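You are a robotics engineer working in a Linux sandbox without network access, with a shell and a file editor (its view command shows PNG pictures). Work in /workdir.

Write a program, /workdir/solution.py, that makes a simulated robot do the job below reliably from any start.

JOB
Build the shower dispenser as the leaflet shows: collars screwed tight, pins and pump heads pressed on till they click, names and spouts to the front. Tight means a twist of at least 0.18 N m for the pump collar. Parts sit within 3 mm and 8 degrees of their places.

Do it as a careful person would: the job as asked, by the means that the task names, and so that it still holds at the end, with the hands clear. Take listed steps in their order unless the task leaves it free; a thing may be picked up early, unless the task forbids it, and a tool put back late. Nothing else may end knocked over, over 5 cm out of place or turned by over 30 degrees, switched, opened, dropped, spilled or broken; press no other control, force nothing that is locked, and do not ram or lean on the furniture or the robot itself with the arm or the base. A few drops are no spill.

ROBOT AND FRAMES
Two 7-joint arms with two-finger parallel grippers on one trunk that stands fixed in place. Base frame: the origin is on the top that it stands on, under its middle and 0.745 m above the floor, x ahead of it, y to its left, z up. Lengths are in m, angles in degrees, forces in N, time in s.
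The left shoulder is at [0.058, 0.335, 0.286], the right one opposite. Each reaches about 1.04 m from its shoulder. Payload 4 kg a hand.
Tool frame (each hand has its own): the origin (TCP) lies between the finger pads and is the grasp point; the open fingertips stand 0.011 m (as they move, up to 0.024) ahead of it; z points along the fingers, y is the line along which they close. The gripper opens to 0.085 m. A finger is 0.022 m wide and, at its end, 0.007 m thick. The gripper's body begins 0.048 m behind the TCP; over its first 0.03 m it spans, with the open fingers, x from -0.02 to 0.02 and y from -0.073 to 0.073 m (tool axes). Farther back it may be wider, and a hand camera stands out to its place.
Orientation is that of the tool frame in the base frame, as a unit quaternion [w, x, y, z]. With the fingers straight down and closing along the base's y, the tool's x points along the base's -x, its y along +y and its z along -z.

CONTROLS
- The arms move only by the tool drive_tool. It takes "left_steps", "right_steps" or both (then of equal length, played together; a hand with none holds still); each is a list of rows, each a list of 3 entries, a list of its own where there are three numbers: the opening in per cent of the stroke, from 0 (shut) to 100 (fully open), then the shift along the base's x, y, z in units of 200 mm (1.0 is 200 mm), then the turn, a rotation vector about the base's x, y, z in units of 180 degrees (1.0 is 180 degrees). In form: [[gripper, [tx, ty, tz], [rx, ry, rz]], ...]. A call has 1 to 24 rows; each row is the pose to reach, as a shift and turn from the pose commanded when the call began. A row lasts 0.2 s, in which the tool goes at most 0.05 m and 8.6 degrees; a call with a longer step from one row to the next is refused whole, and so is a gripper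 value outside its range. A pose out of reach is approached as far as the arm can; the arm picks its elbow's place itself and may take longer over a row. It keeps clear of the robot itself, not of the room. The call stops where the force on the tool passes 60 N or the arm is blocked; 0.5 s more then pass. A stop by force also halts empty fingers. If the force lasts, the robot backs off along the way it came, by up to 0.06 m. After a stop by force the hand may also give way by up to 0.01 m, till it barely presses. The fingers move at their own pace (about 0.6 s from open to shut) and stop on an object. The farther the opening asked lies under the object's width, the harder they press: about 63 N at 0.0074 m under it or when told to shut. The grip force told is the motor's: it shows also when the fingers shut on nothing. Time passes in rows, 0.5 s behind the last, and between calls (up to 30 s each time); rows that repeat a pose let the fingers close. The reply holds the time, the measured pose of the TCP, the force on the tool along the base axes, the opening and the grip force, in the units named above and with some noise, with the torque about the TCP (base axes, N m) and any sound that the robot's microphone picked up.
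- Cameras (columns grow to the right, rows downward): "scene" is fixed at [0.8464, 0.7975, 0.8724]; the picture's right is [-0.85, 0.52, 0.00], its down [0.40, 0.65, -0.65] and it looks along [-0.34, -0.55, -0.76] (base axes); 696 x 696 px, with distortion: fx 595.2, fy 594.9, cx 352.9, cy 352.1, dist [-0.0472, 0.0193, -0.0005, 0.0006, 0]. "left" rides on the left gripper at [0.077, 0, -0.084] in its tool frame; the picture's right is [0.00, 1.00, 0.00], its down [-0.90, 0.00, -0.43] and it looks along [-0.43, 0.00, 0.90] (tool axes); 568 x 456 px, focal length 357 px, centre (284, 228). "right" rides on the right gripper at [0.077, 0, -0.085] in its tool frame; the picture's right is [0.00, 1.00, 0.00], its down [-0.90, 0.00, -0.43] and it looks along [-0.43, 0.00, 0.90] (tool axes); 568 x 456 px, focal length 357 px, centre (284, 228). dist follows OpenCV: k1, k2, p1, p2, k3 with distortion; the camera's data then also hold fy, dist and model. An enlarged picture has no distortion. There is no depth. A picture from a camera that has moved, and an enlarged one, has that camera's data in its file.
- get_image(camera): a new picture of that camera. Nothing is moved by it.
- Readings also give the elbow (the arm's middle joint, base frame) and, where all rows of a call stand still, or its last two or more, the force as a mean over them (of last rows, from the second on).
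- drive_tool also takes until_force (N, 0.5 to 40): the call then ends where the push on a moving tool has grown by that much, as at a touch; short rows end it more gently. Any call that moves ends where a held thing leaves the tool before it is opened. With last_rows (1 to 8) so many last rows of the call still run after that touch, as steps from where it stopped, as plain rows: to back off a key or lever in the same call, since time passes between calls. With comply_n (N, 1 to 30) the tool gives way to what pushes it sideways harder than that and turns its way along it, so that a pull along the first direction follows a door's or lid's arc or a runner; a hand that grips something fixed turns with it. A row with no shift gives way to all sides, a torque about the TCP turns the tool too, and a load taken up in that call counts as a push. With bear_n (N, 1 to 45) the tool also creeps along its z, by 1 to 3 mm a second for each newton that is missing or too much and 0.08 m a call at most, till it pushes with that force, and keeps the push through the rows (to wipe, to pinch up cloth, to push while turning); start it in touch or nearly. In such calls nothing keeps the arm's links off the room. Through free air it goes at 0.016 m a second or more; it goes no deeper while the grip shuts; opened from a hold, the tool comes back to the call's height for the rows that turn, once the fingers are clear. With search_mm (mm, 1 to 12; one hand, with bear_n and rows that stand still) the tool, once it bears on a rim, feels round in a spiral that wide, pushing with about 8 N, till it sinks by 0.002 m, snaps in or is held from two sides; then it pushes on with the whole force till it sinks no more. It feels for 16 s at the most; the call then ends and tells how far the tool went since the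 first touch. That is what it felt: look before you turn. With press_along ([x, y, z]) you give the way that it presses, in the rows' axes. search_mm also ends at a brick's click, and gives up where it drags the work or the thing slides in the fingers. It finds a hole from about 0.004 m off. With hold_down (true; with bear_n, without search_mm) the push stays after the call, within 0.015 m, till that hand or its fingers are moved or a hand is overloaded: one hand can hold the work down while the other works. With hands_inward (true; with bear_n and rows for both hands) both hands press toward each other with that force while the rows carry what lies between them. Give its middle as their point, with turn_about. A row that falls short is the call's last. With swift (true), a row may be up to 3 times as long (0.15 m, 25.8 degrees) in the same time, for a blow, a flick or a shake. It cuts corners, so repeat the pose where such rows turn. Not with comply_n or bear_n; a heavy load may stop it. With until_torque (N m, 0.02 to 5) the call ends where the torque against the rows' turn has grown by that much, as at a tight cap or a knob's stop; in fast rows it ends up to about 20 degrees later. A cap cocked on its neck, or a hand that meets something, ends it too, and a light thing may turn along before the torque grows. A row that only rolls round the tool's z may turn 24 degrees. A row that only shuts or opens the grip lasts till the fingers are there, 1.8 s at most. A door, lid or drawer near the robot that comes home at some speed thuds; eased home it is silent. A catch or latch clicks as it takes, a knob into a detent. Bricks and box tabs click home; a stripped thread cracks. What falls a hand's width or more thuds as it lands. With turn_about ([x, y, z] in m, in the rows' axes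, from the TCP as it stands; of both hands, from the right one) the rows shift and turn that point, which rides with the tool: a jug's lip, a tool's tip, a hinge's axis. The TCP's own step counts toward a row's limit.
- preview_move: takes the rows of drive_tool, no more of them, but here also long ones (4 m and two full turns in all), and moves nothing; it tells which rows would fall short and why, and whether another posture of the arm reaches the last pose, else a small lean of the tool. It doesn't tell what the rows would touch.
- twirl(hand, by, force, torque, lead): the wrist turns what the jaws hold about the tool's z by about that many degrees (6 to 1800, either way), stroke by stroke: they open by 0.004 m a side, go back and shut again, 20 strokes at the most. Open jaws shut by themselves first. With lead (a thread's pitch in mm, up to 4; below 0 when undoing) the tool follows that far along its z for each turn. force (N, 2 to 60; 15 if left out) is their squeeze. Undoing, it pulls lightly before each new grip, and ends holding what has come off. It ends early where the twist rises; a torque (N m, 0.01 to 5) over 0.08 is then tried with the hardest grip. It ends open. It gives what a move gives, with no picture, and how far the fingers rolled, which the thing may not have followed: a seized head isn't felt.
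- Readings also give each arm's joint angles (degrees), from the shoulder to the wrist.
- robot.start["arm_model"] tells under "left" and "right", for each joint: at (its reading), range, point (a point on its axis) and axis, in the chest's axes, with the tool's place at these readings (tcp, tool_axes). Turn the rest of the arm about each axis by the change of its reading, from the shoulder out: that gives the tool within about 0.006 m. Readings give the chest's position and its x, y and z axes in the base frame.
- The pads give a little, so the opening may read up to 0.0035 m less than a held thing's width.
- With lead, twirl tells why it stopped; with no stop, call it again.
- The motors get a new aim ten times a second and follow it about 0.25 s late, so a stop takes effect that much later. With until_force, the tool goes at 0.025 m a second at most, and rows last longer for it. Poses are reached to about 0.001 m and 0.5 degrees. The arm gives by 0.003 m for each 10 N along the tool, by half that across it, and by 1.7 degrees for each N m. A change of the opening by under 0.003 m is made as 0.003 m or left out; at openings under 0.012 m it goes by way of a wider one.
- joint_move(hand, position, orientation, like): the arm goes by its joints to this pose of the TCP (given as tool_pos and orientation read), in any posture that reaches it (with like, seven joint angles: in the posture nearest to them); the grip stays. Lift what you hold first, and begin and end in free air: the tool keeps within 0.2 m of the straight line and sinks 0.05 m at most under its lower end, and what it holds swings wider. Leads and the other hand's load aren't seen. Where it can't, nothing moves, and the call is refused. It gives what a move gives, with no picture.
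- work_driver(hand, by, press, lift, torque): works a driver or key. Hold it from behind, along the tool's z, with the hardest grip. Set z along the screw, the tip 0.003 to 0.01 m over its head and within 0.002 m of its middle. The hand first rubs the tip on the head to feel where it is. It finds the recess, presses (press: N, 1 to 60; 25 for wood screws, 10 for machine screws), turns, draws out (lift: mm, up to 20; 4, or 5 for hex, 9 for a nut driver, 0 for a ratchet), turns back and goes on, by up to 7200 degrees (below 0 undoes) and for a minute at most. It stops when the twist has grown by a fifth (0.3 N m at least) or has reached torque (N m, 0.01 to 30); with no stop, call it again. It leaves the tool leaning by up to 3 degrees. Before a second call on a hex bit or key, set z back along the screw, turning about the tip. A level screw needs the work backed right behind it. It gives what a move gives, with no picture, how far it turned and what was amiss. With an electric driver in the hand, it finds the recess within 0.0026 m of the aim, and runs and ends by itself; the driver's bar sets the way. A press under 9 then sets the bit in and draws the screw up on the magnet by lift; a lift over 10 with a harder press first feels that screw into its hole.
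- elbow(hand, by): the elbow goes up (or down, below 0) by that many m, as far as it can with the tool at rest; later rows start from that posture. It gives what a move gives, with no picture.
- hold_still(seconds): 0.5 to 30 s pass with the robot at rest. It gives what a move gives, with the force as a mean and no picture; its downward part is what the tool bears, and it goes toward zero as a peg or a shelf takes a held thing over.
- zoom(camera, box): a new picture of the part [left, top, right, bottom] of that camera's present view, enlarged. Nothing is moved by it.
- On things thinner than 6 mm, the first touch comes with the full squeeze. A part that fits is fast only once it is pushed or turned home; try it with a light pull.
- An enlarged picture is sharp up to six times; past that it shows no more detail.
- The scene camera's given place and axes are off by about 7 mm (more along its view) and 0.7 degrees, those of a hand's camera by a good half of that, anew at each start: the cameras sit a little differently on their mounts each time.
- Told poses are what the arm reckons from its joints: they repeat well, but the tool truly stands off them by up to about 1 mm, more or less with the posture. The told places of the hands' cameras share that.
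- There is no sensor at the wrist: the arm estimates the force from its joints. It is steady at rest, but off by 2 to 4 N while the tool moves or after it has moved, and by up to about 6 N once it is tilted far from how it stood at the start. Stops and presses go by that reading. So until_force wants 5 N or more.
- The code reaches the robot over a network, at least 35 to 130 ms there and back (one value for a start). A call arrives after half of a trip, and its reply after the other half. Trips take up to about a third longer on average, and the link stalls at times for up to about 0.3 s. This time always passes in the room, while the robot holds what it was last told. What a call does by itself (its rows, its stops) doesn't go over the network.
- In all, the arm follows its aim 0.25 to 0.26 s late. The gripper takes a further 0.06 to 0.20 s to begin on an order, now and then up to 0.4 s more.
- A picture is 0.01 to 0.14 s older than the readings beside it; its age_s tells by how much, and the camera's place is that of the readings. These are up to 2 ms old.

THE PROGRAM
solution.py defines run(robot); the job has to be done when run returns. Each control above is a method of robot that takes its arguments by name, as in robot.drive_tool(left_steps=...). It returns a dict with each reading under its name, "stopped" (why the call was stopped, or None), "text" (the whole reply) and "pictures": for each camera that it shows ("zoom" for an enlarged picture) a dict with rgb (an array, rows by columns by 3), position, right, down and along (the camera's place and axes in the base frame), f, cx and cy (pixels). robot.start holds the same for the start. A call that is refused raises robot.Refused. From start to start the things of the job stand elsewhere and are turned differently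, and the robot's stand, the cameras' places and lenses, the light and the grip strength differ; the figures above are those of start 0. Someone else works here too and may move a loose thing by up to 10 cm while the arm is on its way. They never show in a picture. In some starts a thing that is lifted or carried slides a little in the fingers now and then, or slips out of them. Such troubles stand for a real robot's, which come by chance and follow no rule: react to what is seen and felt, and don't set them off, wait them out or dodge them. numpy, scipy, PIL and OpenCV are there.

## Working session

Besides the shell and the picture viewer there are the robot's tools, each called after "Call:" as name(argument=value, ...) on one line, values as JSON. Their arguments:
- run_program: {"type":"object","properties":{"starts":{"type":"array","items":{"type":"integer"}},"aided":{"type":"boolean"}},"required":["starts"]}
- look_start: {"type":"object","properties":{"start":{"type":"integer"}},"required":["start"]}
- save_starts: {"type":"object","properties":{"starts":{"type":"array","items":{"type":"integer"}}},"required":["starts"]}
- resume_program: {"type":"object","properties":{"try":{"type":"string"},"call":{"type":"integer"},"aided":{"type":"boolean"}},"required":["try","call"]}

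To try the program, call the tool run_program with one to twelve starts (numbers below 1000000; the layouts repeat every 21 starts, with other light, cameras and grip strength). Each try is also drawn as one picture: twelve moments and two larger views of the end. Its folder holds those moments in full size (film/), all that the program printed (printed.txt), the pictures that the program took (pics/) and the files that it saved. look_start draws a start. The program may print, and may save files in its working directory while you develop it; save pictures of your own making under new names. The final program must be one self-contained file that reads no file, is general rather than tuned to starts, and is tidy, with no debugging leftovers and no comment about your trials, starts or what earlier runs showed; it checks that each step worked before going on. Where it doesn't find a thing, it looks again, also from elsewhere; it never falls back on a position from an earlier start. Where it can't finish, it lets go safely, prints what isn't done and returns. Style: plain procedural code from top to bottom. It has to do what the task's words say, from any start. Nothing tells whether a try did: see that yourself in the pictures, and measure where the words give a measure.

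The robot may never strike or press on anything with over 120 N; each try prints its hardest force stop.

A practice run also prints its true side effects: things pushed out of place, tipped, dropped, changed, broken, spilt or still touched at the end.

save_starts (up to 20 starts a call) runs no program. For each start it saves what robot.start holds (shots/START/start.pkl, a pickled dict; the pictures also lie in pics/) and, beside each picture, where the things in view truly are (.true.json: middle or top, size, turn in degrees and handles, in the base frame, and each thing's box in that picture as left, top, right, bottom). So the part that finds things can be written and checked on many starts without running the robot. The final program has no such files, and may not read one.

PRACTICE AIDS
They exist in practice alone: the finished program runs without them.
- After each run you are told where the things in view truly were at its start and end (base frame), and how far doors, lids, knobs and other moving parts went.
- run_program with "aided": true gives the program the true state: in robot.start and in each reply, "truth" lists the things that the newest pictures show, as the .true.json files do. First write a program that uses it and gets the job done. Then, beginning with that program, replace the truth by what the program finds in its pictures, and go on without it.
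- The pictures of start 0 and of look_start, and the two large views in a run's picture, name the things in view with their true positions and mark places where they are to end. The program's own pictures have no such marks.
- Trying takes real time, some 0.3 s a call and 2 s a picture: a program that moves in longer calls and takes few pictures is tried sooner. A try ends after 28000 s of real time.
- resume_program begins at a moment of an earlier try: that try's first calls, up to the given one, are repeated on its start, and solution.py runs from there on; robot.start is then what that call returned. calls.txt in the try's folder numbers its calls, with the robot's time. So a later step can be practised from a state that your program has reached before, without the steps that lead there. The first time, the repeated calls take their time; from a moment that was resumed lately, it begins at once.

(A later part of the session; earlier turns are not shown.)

View /workdir/runs/001_start0/z_a.png

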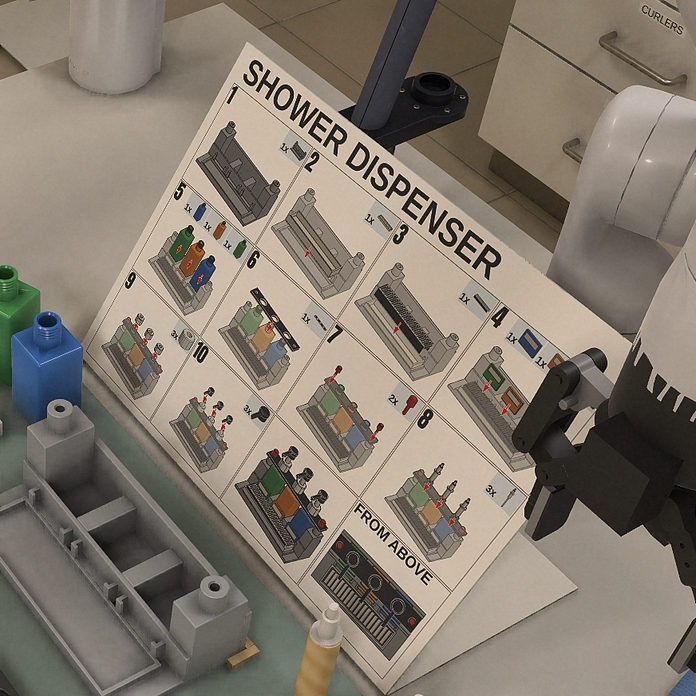

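View /workdir/runs/001_start0/z_k.png

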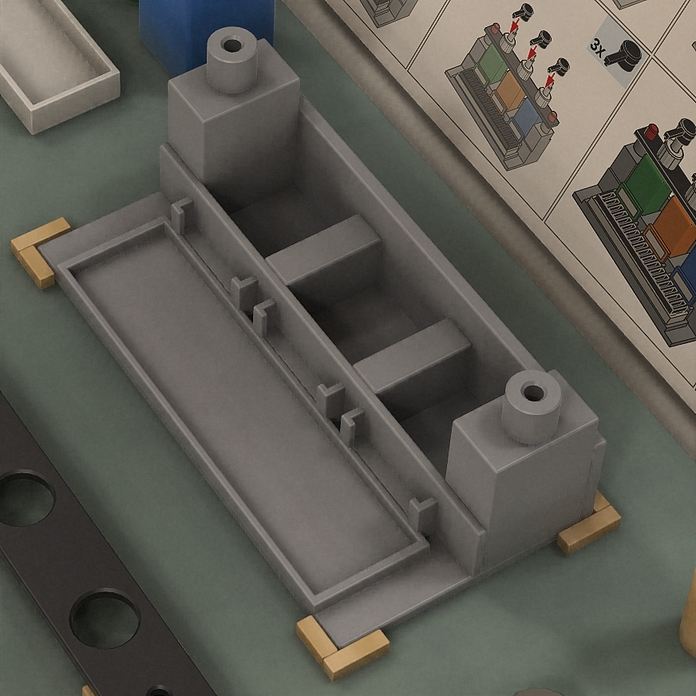

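View /workdir/runs/001_start0/z_l.png

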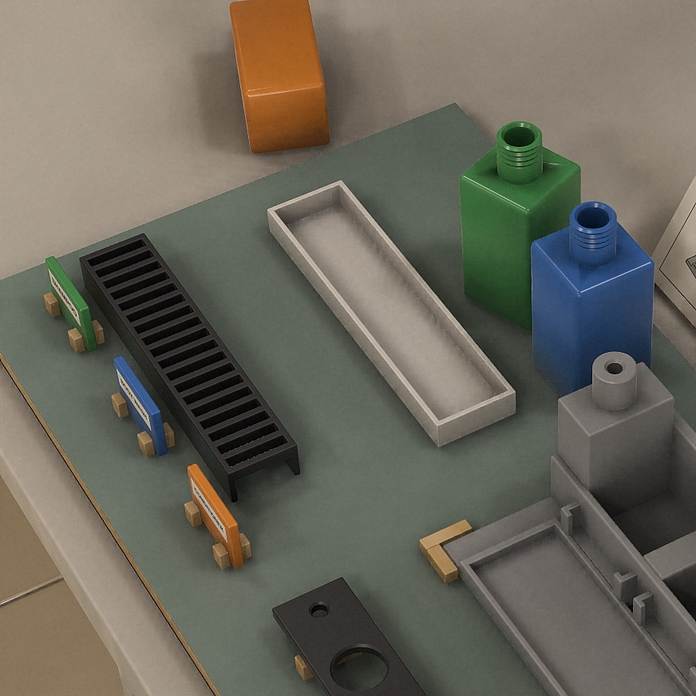

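View /workdir/runs/001_start0/z_m.png

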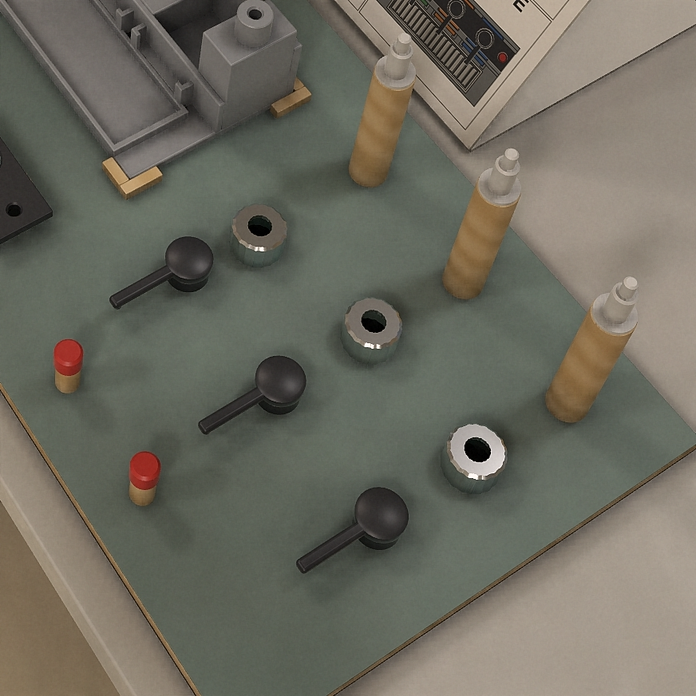

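View /workdir/runs/001_start0/film.png

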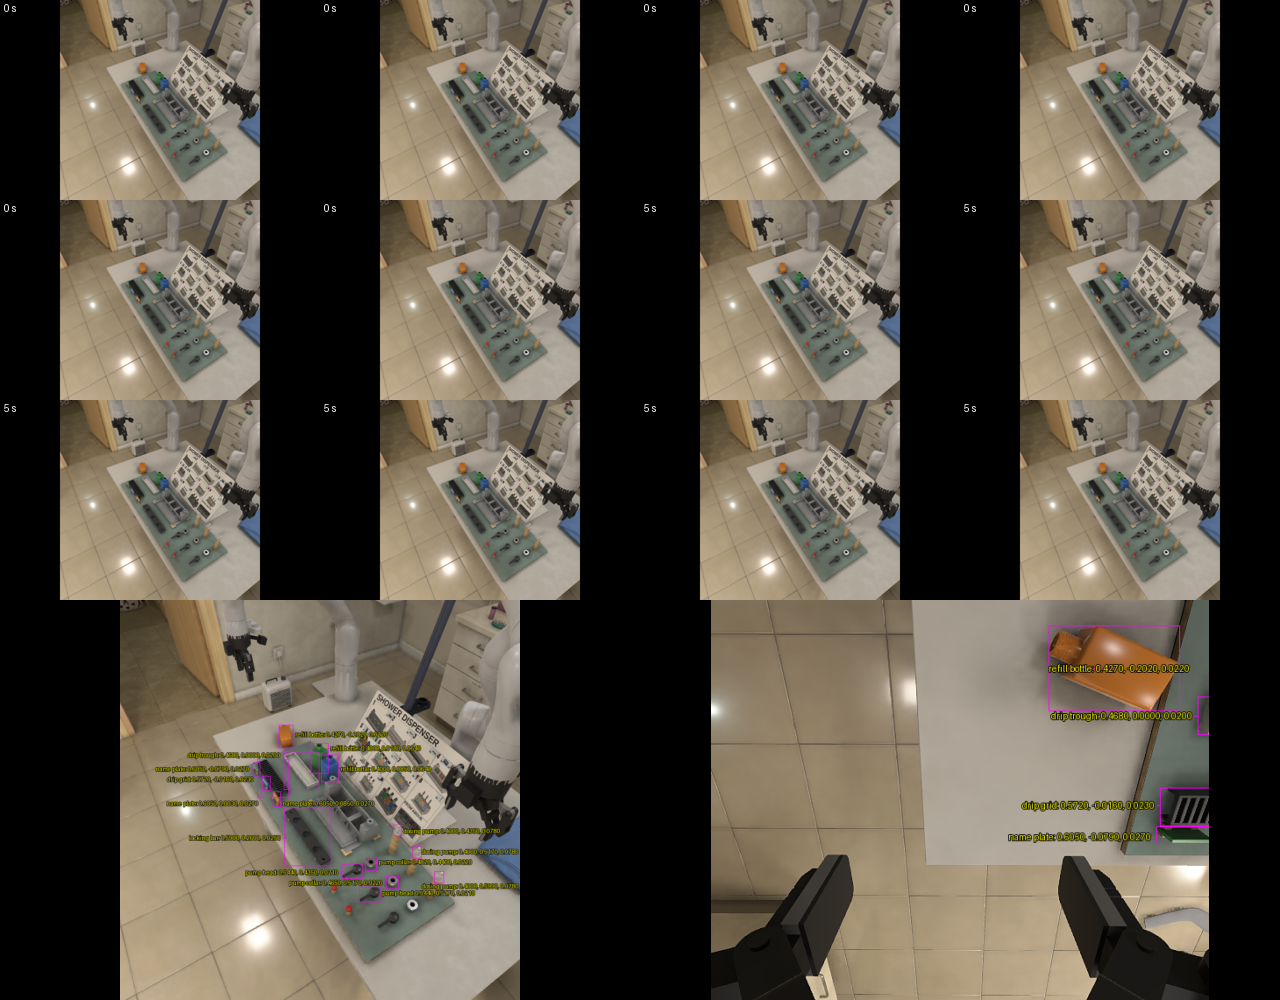

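```bash
cd /workdir; cat > ov.py <<'E'
import pickle,sys,json,numpy as np
from PIL import Image
ids=[int(a) for a in sys.argv[2:]]
W=696
im=Image.new('RGB',(W*3,W*((len(ids)+2)//3)))
for k,i in enumerate(ids):
    s=pickle.load(open(f'shots/{i}/start.pkl','rb'))
    a=Image.fromarray(s['pictures']['scene']['rgb'])
    im.paste(a,(W*(k%3),W*(k//3)))
    p=s['pictures']['scene']
    print(i,a.size,p['position'],p['along'],p['f'],s['left_tool_pos'],s['right_tool_pos'],s['chest position'], s['left_orientation'], s['right_orientation'])
im.save(sys.argv[1])
E
python3 ov.py ov1.png 1 2 3 4 5 6; python3 ov.py ov2.png 7 8 9 10 11 0
python3 - <<'E'
import json
for i in range(12):
    seen={}
    for c in ['scene','left','right']:
        for t in json.load(open(f'/workdir/shots/{i}/pics/000_{c}.true.json'))['things']:
            seen[(t['name'],tuple(t['centre']))]=t
    print('---',i)
    for k in sorted(seen):
        t=seen[k]; print('  ',t['name'],t['centre'],t['size'],t['yaw'],t['tilt'],t['foot_top_z'], {a:b for a,b in t.items() if a not in('name','centre','size','yaw','tilt','foot_top_z','box')} or '')
E
```

```text
1 (696, 696) [1.1298 0.1012 1.3883] [-0.3904  0.0274 -0.9203] 699.3 [0.4324, 0.5482, 0.3352] [0.4989, -0.335, 0.2449] [0.0001, -0.0002, 0.2857] [0.001, 0.0, 1.0, 0.0] [0.0, 0.0, 1.0, 0.0]
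2 (696, 696) [ 0.6864 -0.1084  1.1151] [-0.1791  0.1764 -0.9679] 543.0 [0.4611, 0.2875, 0.342] [0.3748, -0.036, 0.3193] [0.0, -0.0001, 0.2856] [-0.001, -0.001, 1.0, 0.0] [0.0, 0.0, 1.0, 0.001]
3 (696, 696) [1.0643 0.3965 1.3788] [-0.3917 -0.1546 -0.907 ] 880.9 [0.4902, 0.5224, 0.2788] [0.3761, 0.0157, 0.3053] [-0.0002, -0.0003, 0.2857] [0.0, 0.001, 1.0, 0.0] [0.0, 0.001, 1.0, 0.0]
4 (696, 696) [ 0.7709 -0.0255  1.1035] [-0.2948  0.0842 -0.9519] 611.7 [0.4337, 0.328, 0.3433] [0.499, -0.3353, 0.2443] [0.0, 0.0, 0.2858] [0.001, -0.001, 1.0, 0.0] [0.0, 0.0, 1.0, 0.0]
5 (696, 696) [ 0.5834 -0.277   1.1607] [-0.0917  0.2707 -0.9583] 624.1 [0.3787, 0.2621, 0.3732] [0.4468, -0.1082, 0.2751] [0.0001, -0.0, 0.2857] [0.001, -0.002, 1.0, -0.002] [0.0, 0.0, 1.0, 0.0]
6 (696, 696) [ 0.5714 -0.4076  1.44  ] [-0.0754  0.3151 -0.946 ] 833.2 [0.4996, 0.4112, 0.3444] [0.4534, -0.0752, 0.3008] [0.0, 0.0, 0.2858] [0.0, 0.0, 1.0, 0.0] [0.0, -0.001, 1.0, 0.0]
7 (696, 696) [0.8369 0.4048 1.0951] [-0.3152 -0.1961 -0.9285] 562.2 [0.4278, 0.6193, 0.2686] [0.4991, -0.3355, 0.2682] [-0.0001, -0.0001, 0.2859] [0.0, -0.001, 1.0, 0.0] [0.0, 0.0, 1.0, 0.0]
8 (696, 696) [ 0.6811 -0.43    1.4128] [-0.1625  0.3087 -0.9372] 767.0 [0.5183, 0.3887, 0.3312] [0.3639, -0.0962, 0.3549] [-0.0001, -0.0, 0.2858] [0.001, 0.0, 1.0, 0.0] [0.0, 0.0, 1.0, 0.0]
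9 (696, 696) [ 0.8007 -0.1774  1.0936] [-0.2948  0.237  -0.9257] 695.7 [0.4294, 0.3335, 0.3571] [0.499, -0.335, 0.2442] [-0.0, 0.0, 0.2857] [0.001, -0.001, 1.0, 0.0] [0.0, 0.0, 1.0, 0.0]
10 (696, 696) [ 0.7936 -0.1081  0.9966] [-0.3349  0.1888 -0.9231] 573.3 [0.414, 0.3526, 0.3301] [0.4991, -0.3353, 0.2443] [0.0, -0.0, 0.2859] [0.0, -0.001, 1.0, 0.0] [0.0, 0.0, 1.0, 0.0]
11 (696, 696) [ 0.7949 -0.0185  1.0439] [-0.3529  0.0791 -0.9323] 565.7 [0.3812, 0.2572, 0.3042] [0.4442, -0.1179, 0.2831] [0.0001, -0.0, 0.2858] [0.0, -0.001, 1.0, 0.0] [0.0, 0.0, 1.0, 0.0]
0 (696, 696) [0.8464 0.7975 0.8724] [-0.3367 -0.5545 -0.761 ] 595.2 [0.3955, 0.5908, 0.3414] [0.4997, -0.3359, 0.2447] [0.0003, 0.0, 0.2857] [-0.001, 0.0, 1.0, -0.001] [0.002, 0.0, 1.0, 0.0]
--- 0
   dosing pump [0.4, 0.435, 0.078] [0.021, 0.021, 0.127] 90.0 0 [0.014, 0.141] 
   dosing pump [0.4, 0.517, 0.078] [0.021, 0.021, 0.127] 90.0 0 [0.014, 0.141] 
   dosing pump [0.4, 0.599, 0.078] [0.021, 0.021, 0.127] 90.0 0 [0.014, 0.141] 
   drip grid [0.572, -0.016, 0.023] [0.172, 0.036, 0.021] -90.0 0 [0.012, 0.033] 
   drip trough [0.468, 0.0, 0.02] [0.18, 0.044, 0.016] 90.0 0 [0.012, 0.028] 
   locking bar [0.59, 0.26, 0.025] [0.224, 0.036, 0.006] 90.0 0 [0.022, 0.028] 
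   name plate [0.605, -0.079, 0.027] [0.044, 0.005, 0.03] 90.0 0 [0.012, 0.042] 
   name plate [0.605, 0.003, 0.027] [0.044, 0.005, 0.03] 90.0 0 [0.012, 0.042] 
   name plate [0.605, 0.085, 0.027] [0.044, 0.005, 0.03] 90.0 0 [0.012, 0.042] 
   pump collar [0.465, 0.517, 0.022] [0.029, 0.029, 0.02] 90.0 0 [0.012, 0.032] 
   pump collar [0.482, 0.44, 0.022] [0.029, 0.029, 0.02] -175.0 0 [0.012, 0.032] 
   pump head [0.544, 0.435, 0.021] [0.026, 0.063, 0.018] 90.0 0 [0.012, 0.031] 
   pump head [0.544, 0.517, 0.021] [0.026, 0.063, 0.018] 90.0 0 [0.012, 0.031] 
   refill bottle [0.4, 0.018, 0.064] [0.044, 0.044, 0.104] 21.0 0 [0.012, 0.116] 
   refill bottle [0.4, 0.085, 0.064] [0.044, 0.044, 0.104] 90.0 0 [0.012, 0.116] 
   refill bottle [0.427, -0.202, 0.022] [0.044, 0.044, 0.104] -21.0 90 [0.0, 0.044] 
--- 1
   dosing pump [0.45, 0.385, 0.078] [0.021, 0.021, 0.127] 90.0 0 [0.014, 0.141] 
   dosing pump [0.45, 0.467, 0.078] [0.021, 0.021, 0.127] 90.0 0 [0.014, 0.141] 
   dosing pump [0.45, 0.549, 0.078] [0.021, 0.021, 0.127] 90.0 0 [0.014, 0.141] 
   drip grid [0.592, -0.05, 0.023] [0.172, 0.036, 0.021] 90.0 0 [0.012, 0.033] 
   drip trough [0.518, -0.05, 0.02] [0.18, 0.044, 0.016] 90.0 0 [0.012, 0.028] 
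   locking bar [0.64, 0.21, 0.025] [0.224, 0.036, 0.006] 90.0 0 [0.022, 0.028] 
   name plate [0.655, -0.129, 0.027] [0.044, 0.005, 0.03] 90.0 0 [0.012, 0.042] 
   name plate [0.655, -0.047, 0.027] [0.044, 0.005, 0.03] 90.0 0 [0.012, 0.042] 
   name plate [0.655, 0.035, 0.027] [0.044, 0.005, 0.03] 90.0 0 [0.012, 0.042] 
   pump collar [0.497, 0.464, 0.022] [0.029, 0.029, 0.02] -174.0 0 [0.012, 0.032] 
   pump collar [0.515, 0.385, 0.022] [0.029, 0.029, 0.02] 90.0 0 [0.012, 0.032] 
   pump head [0.594, 0.385, 0.021] [0.026, 0.063, 0.018] 90.0 0 [0.012, 0.031] 
   pump head [0.594, 0.467, 0.021] [0.026, 0.063, 0.018] 90.0 0 [0.012, 0.031] 
   refill bottle [0.45, -0.047, 0.064] [0.044, 0.044, 0.104] 90.0 0 [0.012, 0.116] 
   refill bottle [0.45, 0.035, 0.064] [0.044, 0.044, 0.104] 90.0 0 [0.012, 0.116] 
   refill bottle [0.486, -0.249, 0.022] [0.044, 0.044, 0.104] -24.0 90 [0.0, 0.044] 
--- 2
   dosing pump [0.52, 0.237, 0.078] [0.021, 0.021, 0.127] 45.0 0 [0.014, 0.141] 
   dosing pump [0.578, 0.295, 0.078] [0.021, 0.021, 0.127] 45.0 0 [0.014, 0.141] 
   dosing pump [0.636, 0.353, 0.078] [0.021, 0.021, 0.127] 45.0 0 [0.014, 0.141] 
   drip grid [0.313, -0.171, 0.023] [0.172, 0.036, 0.021] 45.0 0 [0.012, 0.033] 
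   drip trough [0.26, -0.119, 0.02] [0.18, 0.044, 0.016] 45.0 0 [0.012, 0.028] 
   locking bar [0.53, -0.021, 0.025] [0.224, 0.036, 0.006] 45.0 0 [0.022, 0.028] 
   name plate [0.301, -0.272, 0.027] [0.044, 0.005, 0.03] 45.0 0 [0.012, 0.042] 
   name plate [0.359, -0.214, 0.027] [0.044, 0.005, 0.03] 45.0 0 [0.012, 0.042] 
   name plate [0.417, -0.156, 0.027] [0.044, 0.005, 0.03] 45.0 0 [0.012, 0.042] 
   pump collar [0.566, 0.191, 0.022] [0.029, 0.029, 0.02] 45.0 0 [0.012, 0.032] 
   pump collar [0.641, 0.242, 0.022] [0.029, 0.029, 0.02] 129.0 0 [0.012, 0.032] 
   pump head [0.621, 0.135, 0.021] [0.026, 0.063, 0.018] 45.0 0 [0.012, 0.031] 
   pump head [0.679, 0.193, 0.021] [0.026, 0.063, 0.018] 45.0 0 [0.012, 0.031] 
   refill bottle [0.107, -0.228, 0.022] [0.044, 0.044, 0.104] 156.0 90 [0.0, 0.044] 
   refill bottle [0.214, -0.069, 0.064] [0.044, 0.044, 0.104] 45.0 0 [0.012, 0.116] 
   refill bottle [0.353, 0.118, 0.064] [0.044, 0.044, 0.104] 52.0 0 [0.012, 0.116] 
--- 3
   dosing pump [0.45, 0.385, 0.078] [0.021, 0.021, 0.127] 90.0 0 [0.014, 0.141] 
   dosing pump [0.45, 0.467, 0.078] [0.021, 0.021, 0.127] 90.0 0 [0.014, 0.141] 
   dosing pump [0.45, 0.549, 0.078] [0.021, 0.021, 0.127] 90.0 0 [0.014, 0.141] 
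   drip grid [0.588, -0.07, 0.023] [0.172, 0.036, 0.021] 101.0 0 [0.012, 0.033] 
   drip trough [0.512, -0.032, 0.02] [0.18, 0.044, 0.016] 90.0 0 [0.012, 0.028] 
   locking bar [0.64, 0.21, 0.025] [0.224, 0.036, 0.006] 90.0 0 [0.022, 0.028] 
   name plate [0.655, -0.129, 0.027] [0.044, 0.005, 0.03] 90.0 0 [0.012, 0.042] 
   name plate [0.655, -0.047, 0.027] [0.044, 0.005, 0.03] 90.0 0 [0.012, 0.042] 
   name plate [0.655, 0.035, 0.027] [0.044, 0.005, 0.03] 90.0 0 [0.012, 0.042] 
   pump collar [0.498, 0.402, 0.022] [0.029, 0.029, 0.02] -164.0 0 [0.012, 0.032] 
   pump collar [0.515, 0.467, 0.022] [0.029, 0.029, 0.02] 90.0 0 [0.012, 0.032] 
   pump head [0.587, 0.39, 0.021] [0.026, 0.063, 0.018] -93.0 0 [0.012, 0.031] 
   pump head [0.594, 0.467, 0.021] [0.026, 0.063, 0.018] 90.0 0 [0.012, 0.031] 
   refill bottle [0.45, -0.047, 0.064] [0.044, 0.044, 0.104] 90.0 0 [0.012, 0.116] 
   refill bottle [0.45, 0.035, 0.064] [0.044, 0.044, 0.104] 90.0 0 [0.012, 0.116] 
   refill bottle [0.501, -0.254, 0.022] [0.044, 0.044, 0.104] -61.0 90 [0.0, 0.044] 
--- 4
   dosing pump [0.52, 0.237, 0.078] [0.021, 0.021, 0.127] 45.0 0 [0.014, 0.141] 
   dosing pump [0.578, 0.295, 0.078] [0.021, 0.021, 0.127] 45.0 0 [0.014, 0.141] 
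   dosing pump [0.636, 0.353, 0.078] [0.021, 0.021, 0.127] 45.0 0 [0.014, 0.141] 
   drip grid [0.313, -0.171, 0.023] [0.172, 0.036, 0.021] 45.0 0 [0.012, 0.033] 
   drip trough [0.26, -0.119, 0.02] [0.18, 0.044, 0.016] 45.0 0 [0.012, 0.028] 
   locking bar [0.53, -0.021, 0.025] [0.224, 0.036, 0.006] 45.0 0 [0.022, 0.028] 
   name plate [0.301, -0.272, 0.027] [0.044, 0.005, 0.03] 45.0 0 [0.012, 0.042] 
   name plate [0.359, -0.214, 0.027] [0.044, 0.005, 0.03] 45.0 0 [0.012, 0.042] 
   name plate [0.417, -0.156, 0.027] [0.044, 0.005, 0.03] 45.0 0 [0.012, 0.042] 
   pump collar [0.566, 0.191, 0.022] [0.029, 0.029, 0.02] 45.0 0 [0.012, 0.032] 
   pump collar [0.624, 0.249, 0.022] [0.029, 0.029, 0.02] 45.0 0 [0.012, 0.032] 
   pump head [0.621, 0.135, 0.021] [0.026, 0.063, 0.018] 45.0 0 [0.012, 0.031] 
   pump head [0.679, 0.193, 0.021] [0.026, 0.063, 0.018] 45.0 0 [0.012, 0.031] 
   refill bottle [0.045, -0.184, 0.022] [0.044, 0.044, 0.104] -81.0 90 [0.0, 0.044] 
   refill bottle [0.216, -0.042, 0.064] [0.044, 0.044, 0.104] 36.0 0 [0.012, 0.116] 
   refill bottle [0.279, 0.045, 0.064] [0.044, 0.044, 0.104] -60.0 0 [0.012, 0.116] 
--- 5
   dosing pump [0.52, 0.237, 0.078] [0.021, 0.021, 0.127] 45.0 0 [0.014, 0.141] 
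   dosing pump [0.578, 0.295, 0.078] [0.021, 0.021, 0.127] 45.0 0 [0.014, 0.141] 
   dosing pump [0.636, 0.353, 0.078] [0.021, 0.021, 0.127] 45.0 0 [0.014, 0.141] 
   drip grid [0.313, -0.171, 0.023] [0.172, 0.036, 0.021] 45.0 0 [0.012, 0.033] 
   drip trough [0.26, -0.119, 0.02] [0.18, 0.044, 0.016] 45.0 0 [0.012, 0.028] 
   locking bar [0.53, -0.021, 0.025] [0.224, 0.036, 0.006] 45.0 0 [0.022, 0.028] 
   name plate [0.301, -0.272, 0.027] [0.044, 0.005, 0.03] 45.0 0 [0.012, 0.042] 
   name plate [0.359, -0.214, 0.027] [0.044, 0.005, 0.03] 45.0 0 [0.012, 0.042] 
   name plate [0.417, -0.156, 0.027] [0.044, 0.005, 0.03] 45.0 0 [0.012, 0.042] 
   pump collar [0.566, 0.191, 0.022] [0.029, 0.029, 0.02] 45.0 0 [0.012, 0.032] 
   pump collar [0.612, 0.235, 0.022] [0.029, 0.029, 0.02] 144.0 0 [0.012, 0.032] 
   pump collar [0.697, 0.307, 0.022] [0.029, 0.029, 0.02] -46.0 0 [0.012, 0.032] 
   pump head [0.621, 0.135, 0.021] [0.026, 0.063, 0.018] 45.0 0 [0.012, 0.031] 
   pump head [0.679, 0.193, 0.021] [0.026, 0.063, 0.018] 45.0 0 [0.012, 0.031] 
   refill bottle [0.013, -0.177, 0.022] [0.044, 0.044, 0.104] -64.0 90 [0.0, 0.044] 
   refill bottle [0.272, -0.011, 0.064] [0.044, 0.044, 0.104] 45.0 0 [0.012, 0.116] 
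--- 6
   dosing pump [0.52, 0.237, 0.078] [0.021, 0.021, 0.127] 45.0 0 [0.014, 0.141] 
   dosing pump [0.578, 0.295, 0.078] [0.021, 0.021, 0.127] 45.0 0 [0.014, 0.141] 
   dosing pump [0.636, 0.353, 0.078] [0.021, 0.021, 0.127] 45.0 0 [0.014, 0.141] 
   drip grid [0.313, -0.171, 0.023] [0.172, 0.036, 0.021] 45.0 0 [0.012, 0.033] 
   drip trough [0.26, -0.119, 0.02] [0.18, 0.044, 0.016] 45.0 0 [0.012, 0.028] 
   locking bar [0.53, -0.021, 0.025] [0.224, 0.036, 0.006] 45.0 0 [0.022, 0.028] 
   name plate [0.301, -0.272, 0.027] [0.044, 0.005, 0.03] 45.0 0 [0.012, 0.042] 
   name plate [0.359, -0.214, 0.027] [0.044, 0.005, 0.03] 45.0 0 [0.012, 0.042] 
   name plate [0.417, -0.156, 0.027] [0.044, 0.005, 0.03] 45.0 0 [0.012, 0.042] 
   pump collar [0.566, 0.191, 0.022] [0.029, 0.029, 0.02] 45.0 0 [0.012, 0.032] 
   pump collar [0.624, 0.249, 0.022] [0.029, 0.029, 0.02] 45.0 0 [0.012, 0.032] 
   pump head [0.623, 0.154, 0.021] [0.026, 0.063, 0.018] -170.0 0 [0.012, 0.031] 
   pump head [0.679, 0.193, 0.021] [0.026, 0.063, 0.018] 45.0 0 [0.012, 0.031] 
   refill bottle [0.075, -0.214, 0.022] [0.044, 0.044, 0.104] 66.0 90 [0.0, 0.044] 
   refill bottle [0.208, -0.047, 0.064] [0.044, 0.044, 0.104] 17.0 0 [0.012, 0.116] 
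   refill bottle [0.26, 0.018, 0.064] [0.044, 0.044, 0.104] 88.0 0 [0.012, 0.116] 
--- 7
   dosing pump [0.45, 0.385, 0.078] [0.021, 0.021, 0.127] 90.0 0 [0.014, 0.141] 
   dosing pump [0.45, 0.467, 0.078] [0.021, 0.021, 0.127] 90.0 0 [0.014, 0.141] 
   dosing pump [0.45, 0.549, 0.078] [0.021, 0.021, 0.127] 90.0 0 [0.014, 0.141] 
   drip grid [0.592, -0.05, 0.023] [0.172, 0.036, 0.021] 90.0 0 [0.012, 0.033] 
   drip trough [0.548, -0.177, 0.02] [0.18, 0.044, 0.016] 2.0 0 [0.012, 0.028] 
   locking bar [0.64, 0.21, 0.025] [0.224, 0.036, 0.006] 90.0 0 [0.022, 0.028] 
   name plate [0.655, -0.129, 0.027] [0.044, 0.005, 0.03] 90.0 0 [0.012, 0.042] 
   name plate [0.655, -0.047, 0.027] [0.044, 0.005, 0.03] 90.0 0 [0.012, 0.042] 
   name plate [0.655, 0.035, 0.027] [0.044, 0.005, 0.03] 90.0 0 [0.012, 0.042] 
   pump collar [0.515, 0.385, 0.022] [0.029, 0.029, 0.02] 90.0 0 [0.012, 0.032] 
   pump collar [0.517, 0.458, 0.022] [0.029, 0.029, 0.02] -69.0 0 [0.012, 0.032] 
   pump head [0.594, 0.385, 0.021] [0.026, 0.063, 0.018] 90.0 0 [0.012, 0.031] 
   pump head [0.594, 0.467, 0.021] [0.026, 0.063, 0.018] 90.0 0 [0.012, 0.031] 
   refill bottle [0.437, -0.106, 0.064] [0.044, 0.044, 0.104] 1.0 0 [0.012, 0.116] 
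   refill bottle [0.5, -0.105, 0.064] [0.044, 0.044, 0.104] 2.0 0 [0.012, 0.116] 
   refill bottle [0.504, 0.025, 0.064] [0.044, 0.044, 0.104] 148.0 0 [0.012, 0.116] 
--- 8
   dosing pump [0.52, 0.237, 0.078] [0.021, 0.021, 0.127] 45.0 0 [0.014, 0.141] 
   dosing pump [0.578, 0.295, 0.078] [0.021, 0.021, 0.127] 45.0 0 [0.014, 0.141] 
   dosing pump [0.636, 0.353, 0.078] [0.021, 0.021, 0.127] 45.0 0 [0.014, 0.141] 
   drip grid [0.313, -0.171, 0.023] [0.172, 0.036, 0.021] 45.0 0 [0.012, 0.033] 
   drip trough [0.26, -0.119, 0.02] [0.18, 0.044, 0.016] 45.0 0 [0.012, 0.028] 
   locking bar [0.53, -0.021, 0.025] [0.224, 0.036, 0.006] 45.0 0 [0.022, 0.028] 
   name plate [0.301, -0.272, 0.027] [0.044, 0.005, 0.03] 45.0 0 [0.012, 0.042] 
   name plate [0.359, -0.214, 0.027] [0.044, 0.005, 0.03] 45.0 0 [0.012, 0.042] 
   name plate [0.417, -0.156, 0.027] [0.044, 0.005, 0.03] 45.0 0 [0.012, 0.042] 
   pump collar [0.566, 0.191, 0.022] [0.029, 0.029, 0.02] 45.0 0 [0.012, 0.032] 
   pump collar [0.624, 0.249, 0.022] [0.029, 0.029, 0.02] 45.0 0 [0.012, 0.032] 
   pump head [0.61, 0.139, 0.021] [0.026, 0.063, 0.018] 122.0 0 [0.012, 0.031] 
   pump head [0.679, 0.193, 0.021] [0.026, 0.063, 0.018] 45.0 0 [0.012, 0.031] 
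   refill bottle [0.091, -0.227, 0.022] [0.044, 0.044, 0.104] -132.0 90 [0.0, 0.044] 
   refill bottle [0.095, -0.126, 0.064] [0.044, 0.044, 0.104] 46.0 0 [0.012, 0.116] 
   refill bottle [0.272, -0.011, 0.064] [0.044, 0.044, 0.104] 45.0 0 [0.012, 0.116] 
--- 9
   dosing pump [0.52, 0.237, 0.078] [0.021, 0.021, 0.127] 45.0 0 [0.014, 0.141] 
   dosing pump [0.578, 0.295, 0.078] [0.021, 0.021, 0.127] 45.0 0 [0.014, 0.141] 
   dosing pump [0.636, 0.353, 0.078] [0.021, 0.021, 0.127] 45.0 0 [0.014, 0.141] 
   drip grid [0.313, -0.171, 0.023] [0.172, 0.036, 0.021] 45.0 0 [0.012, 0.033] 
   drip trough [0.26, -0.119, 0.02] [0.18, 0.044, 0.016] 45.0 0 [0.012, 0.028] 
   locking bar [0.53, -0.021, 0.025] [0.224, 0.036, 0.006] 45.0 0 [0.022, 0.028] 
   name plate [0.301, -0.272, 0.027] [0.044, 0.005, 0.03] 45.0 0 [0.012, 0.042] 
   name plate [0.359, -0.214, 0.027] [0.044, 0.005, 0.03] 45.0 0 [0.012, 0.042] 
   name plate [0.417, -0.156, 0.027] [0.044, 0.005, 0.03] 45.0 0 [0.012, 0.042] 
   pump collar [0.542, 0.193, 0.022] [0.029, 0.029, 0.02] 31.0 0 [0.012, 0.032] 
   pump collar [0.624, 0.249, 0.022] [0.029, 0.029, 0.02] 45.0 0 [0.012, 0.032] 
   pump head [0.621, 0.135, 0.021] [0.026, 0.063, 0.018] 45.0 0 [0.012, 0.031] 
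   pump head [0.679, 0.193, 0.021] [0.026, 0.063, 0.018] 45.0 0 [0.012, 0.031] 
   refill bottle [0.048, -0.089, 0.022] [0.044, 0.044, 0.104] 61.0 90 [0.0, 0.044] 
   refill bottle [0.214, -0.069, 0.064] [0.044, 0.044, 0.104] 45.0 0 [0.012, 0.116] 
   refill bottle [0.294, 0.054, 0.064] [0.044, 0.044, 0.104] -39.0 0 [0.012, 0.116] 
--- 10
   dosing pump [0.52, 0.237, 0.078] [0.021, 0.021, 0.127] 45.0 0 [0.014, 0.141] 
   dosing pump [0.578, 0.295, 0.078] [0.021, 0.021, 0.127] 45.0 0 [0.014, 0.141] 
   dosing pump [0.636, 0.353, 0.078] [0.021, 0.021, 0.127] 45.0 0 [0.014, 0.141] 
   drip grid [0.313, -0.171, 0.023] [0.172, 0.036, 0.021] 45.0 0 [0.012, 0.033] 
   drip trough [0.26, -0.119, 0.02] [0.18, 0.044, 0.016] 45.0 0 [0.012, 0.028] 
   locking bar [0.53, -0.021, 0.025] [0.224, 0.036, 0.006] 45.0 0 [0.022, 0.028] 
   name plate [0.301, -0.272, 0.027] [0.044, 0.005, 0.03] 45.0 0 [0.012, 0.042] 
   name plate [0.359, -0.214, 0.027] [0.044, 0.005, 0.03] 45.0 0 [0.012, 0.042] 
   name plate [0.417, -0.156, 0.027] [0.044, 0.005, 0.03] 45.0 0 [0.012, 0.042] 
   pump collar [0.566, 0.191, 0.022] [0.029, 0.029, 0.02] 45.0 0 [0.012, 0.032] 
   pump collar [0.624, 0.249, 0.022] [0.029, 0.029, 0.02] 45.0 0 [0.012, 0.032] 
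   pump head [0.621, 0.135, 0.021] [0.026, 0.063, 0.018] 45.0 0 [0.012, 0.031] 
   pump head [0.679, 0.193, 0.021] [0.026, 0.063, 0.018] 45.0 0 [0.012, 0.031] 
   refill bottle [0.156, -0.127, 0.064] [0.044, 0.044, 0.104] 45.0 0 [0.012, 0.116] 
   refill bottle [0.211, -0.045, 0.064] [0.044, 0.044, 0.104] -4.0 0 [0.012, 0.116] 
   refill bottle [0.272, -0.011, 0.064] [0.044, 0.044, 0.104] 45.0 0 [0.012, 0.116] 
--- 11
   dosing pump [0.52, 0.237, 0.078] [0.021, 0.021, 0.127] 45.0 0 [0.014, 0.141] 
   dosing pump [0.578, 0.295, 0.078] [0.021, 0.021, 0.127] 45.0 0 [0.014, 0.141] 
   dosing pump [0.636, 0.353, 0.078] [0.021, 0.021, 0.127] 45.0 0 [0.014, 0.141] 
   drip grid [0.313, -0.171, 0.023] [0.172, 0.036, 0.021] 45.0 0 [0.012, 0.033] 
   drip trough [0.26, -0.119, 0.02] [0.18, 0.044, 0.016] 45.0 0 [0.012, 0.028] 
   locking bar [0.53, -0.021, 0.025] [0.224, 0.036, 0.006] 45.0 0 [0.022, 0.028] 
   name plate [0.301, -0.272, 0.027] [0.044, 0.005, 0.03] 45.0 0 [0.012, 0.042] 
   name plate [0.359, -0.214, 0.027] [0.044, 0.005, 0.03] 45.0 0 [0.012, 0.042] 
   name plate [0.417, -0.156, 0.027] [0.044, 0.005, 0.03] 45.0 0 [0.012, 0.042] 
   pump collar [0.566, 0.191, 0.022] [0.029, 0.029, 0.02] 45.0 0 [0.012, 0.032] 
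   pump collar [0.624, 0.249, 0.022] [0.029, 0.029, 0.02] 45.0 0 [0.012, 0.032] 
   pump head [0.621, 0.135, 0.021] [0.026, 0.063, 0.018] 45.0 0 [0.012, 0.031] 
   pump head [0.679, 0.193, 0.021] [0.026, 0.063, 0.018] 45.0 0 [0.012, 0.031] 
   refill bottle [0.125, -0.131, 0.064] [0.044, 0.044, 0.104] 65.0 0 [0.012, 0.116] 
   refill bottle [0.18, -0.075, 0.064] [0.044, 0.044, 0.104] 57.0 0 [0.012, 0.116] 
   refill bottle [0.266, 0.006, 0.064] [0.044, 0.044, 0.104] -160.0 0 [0.012, 0.116] 
```

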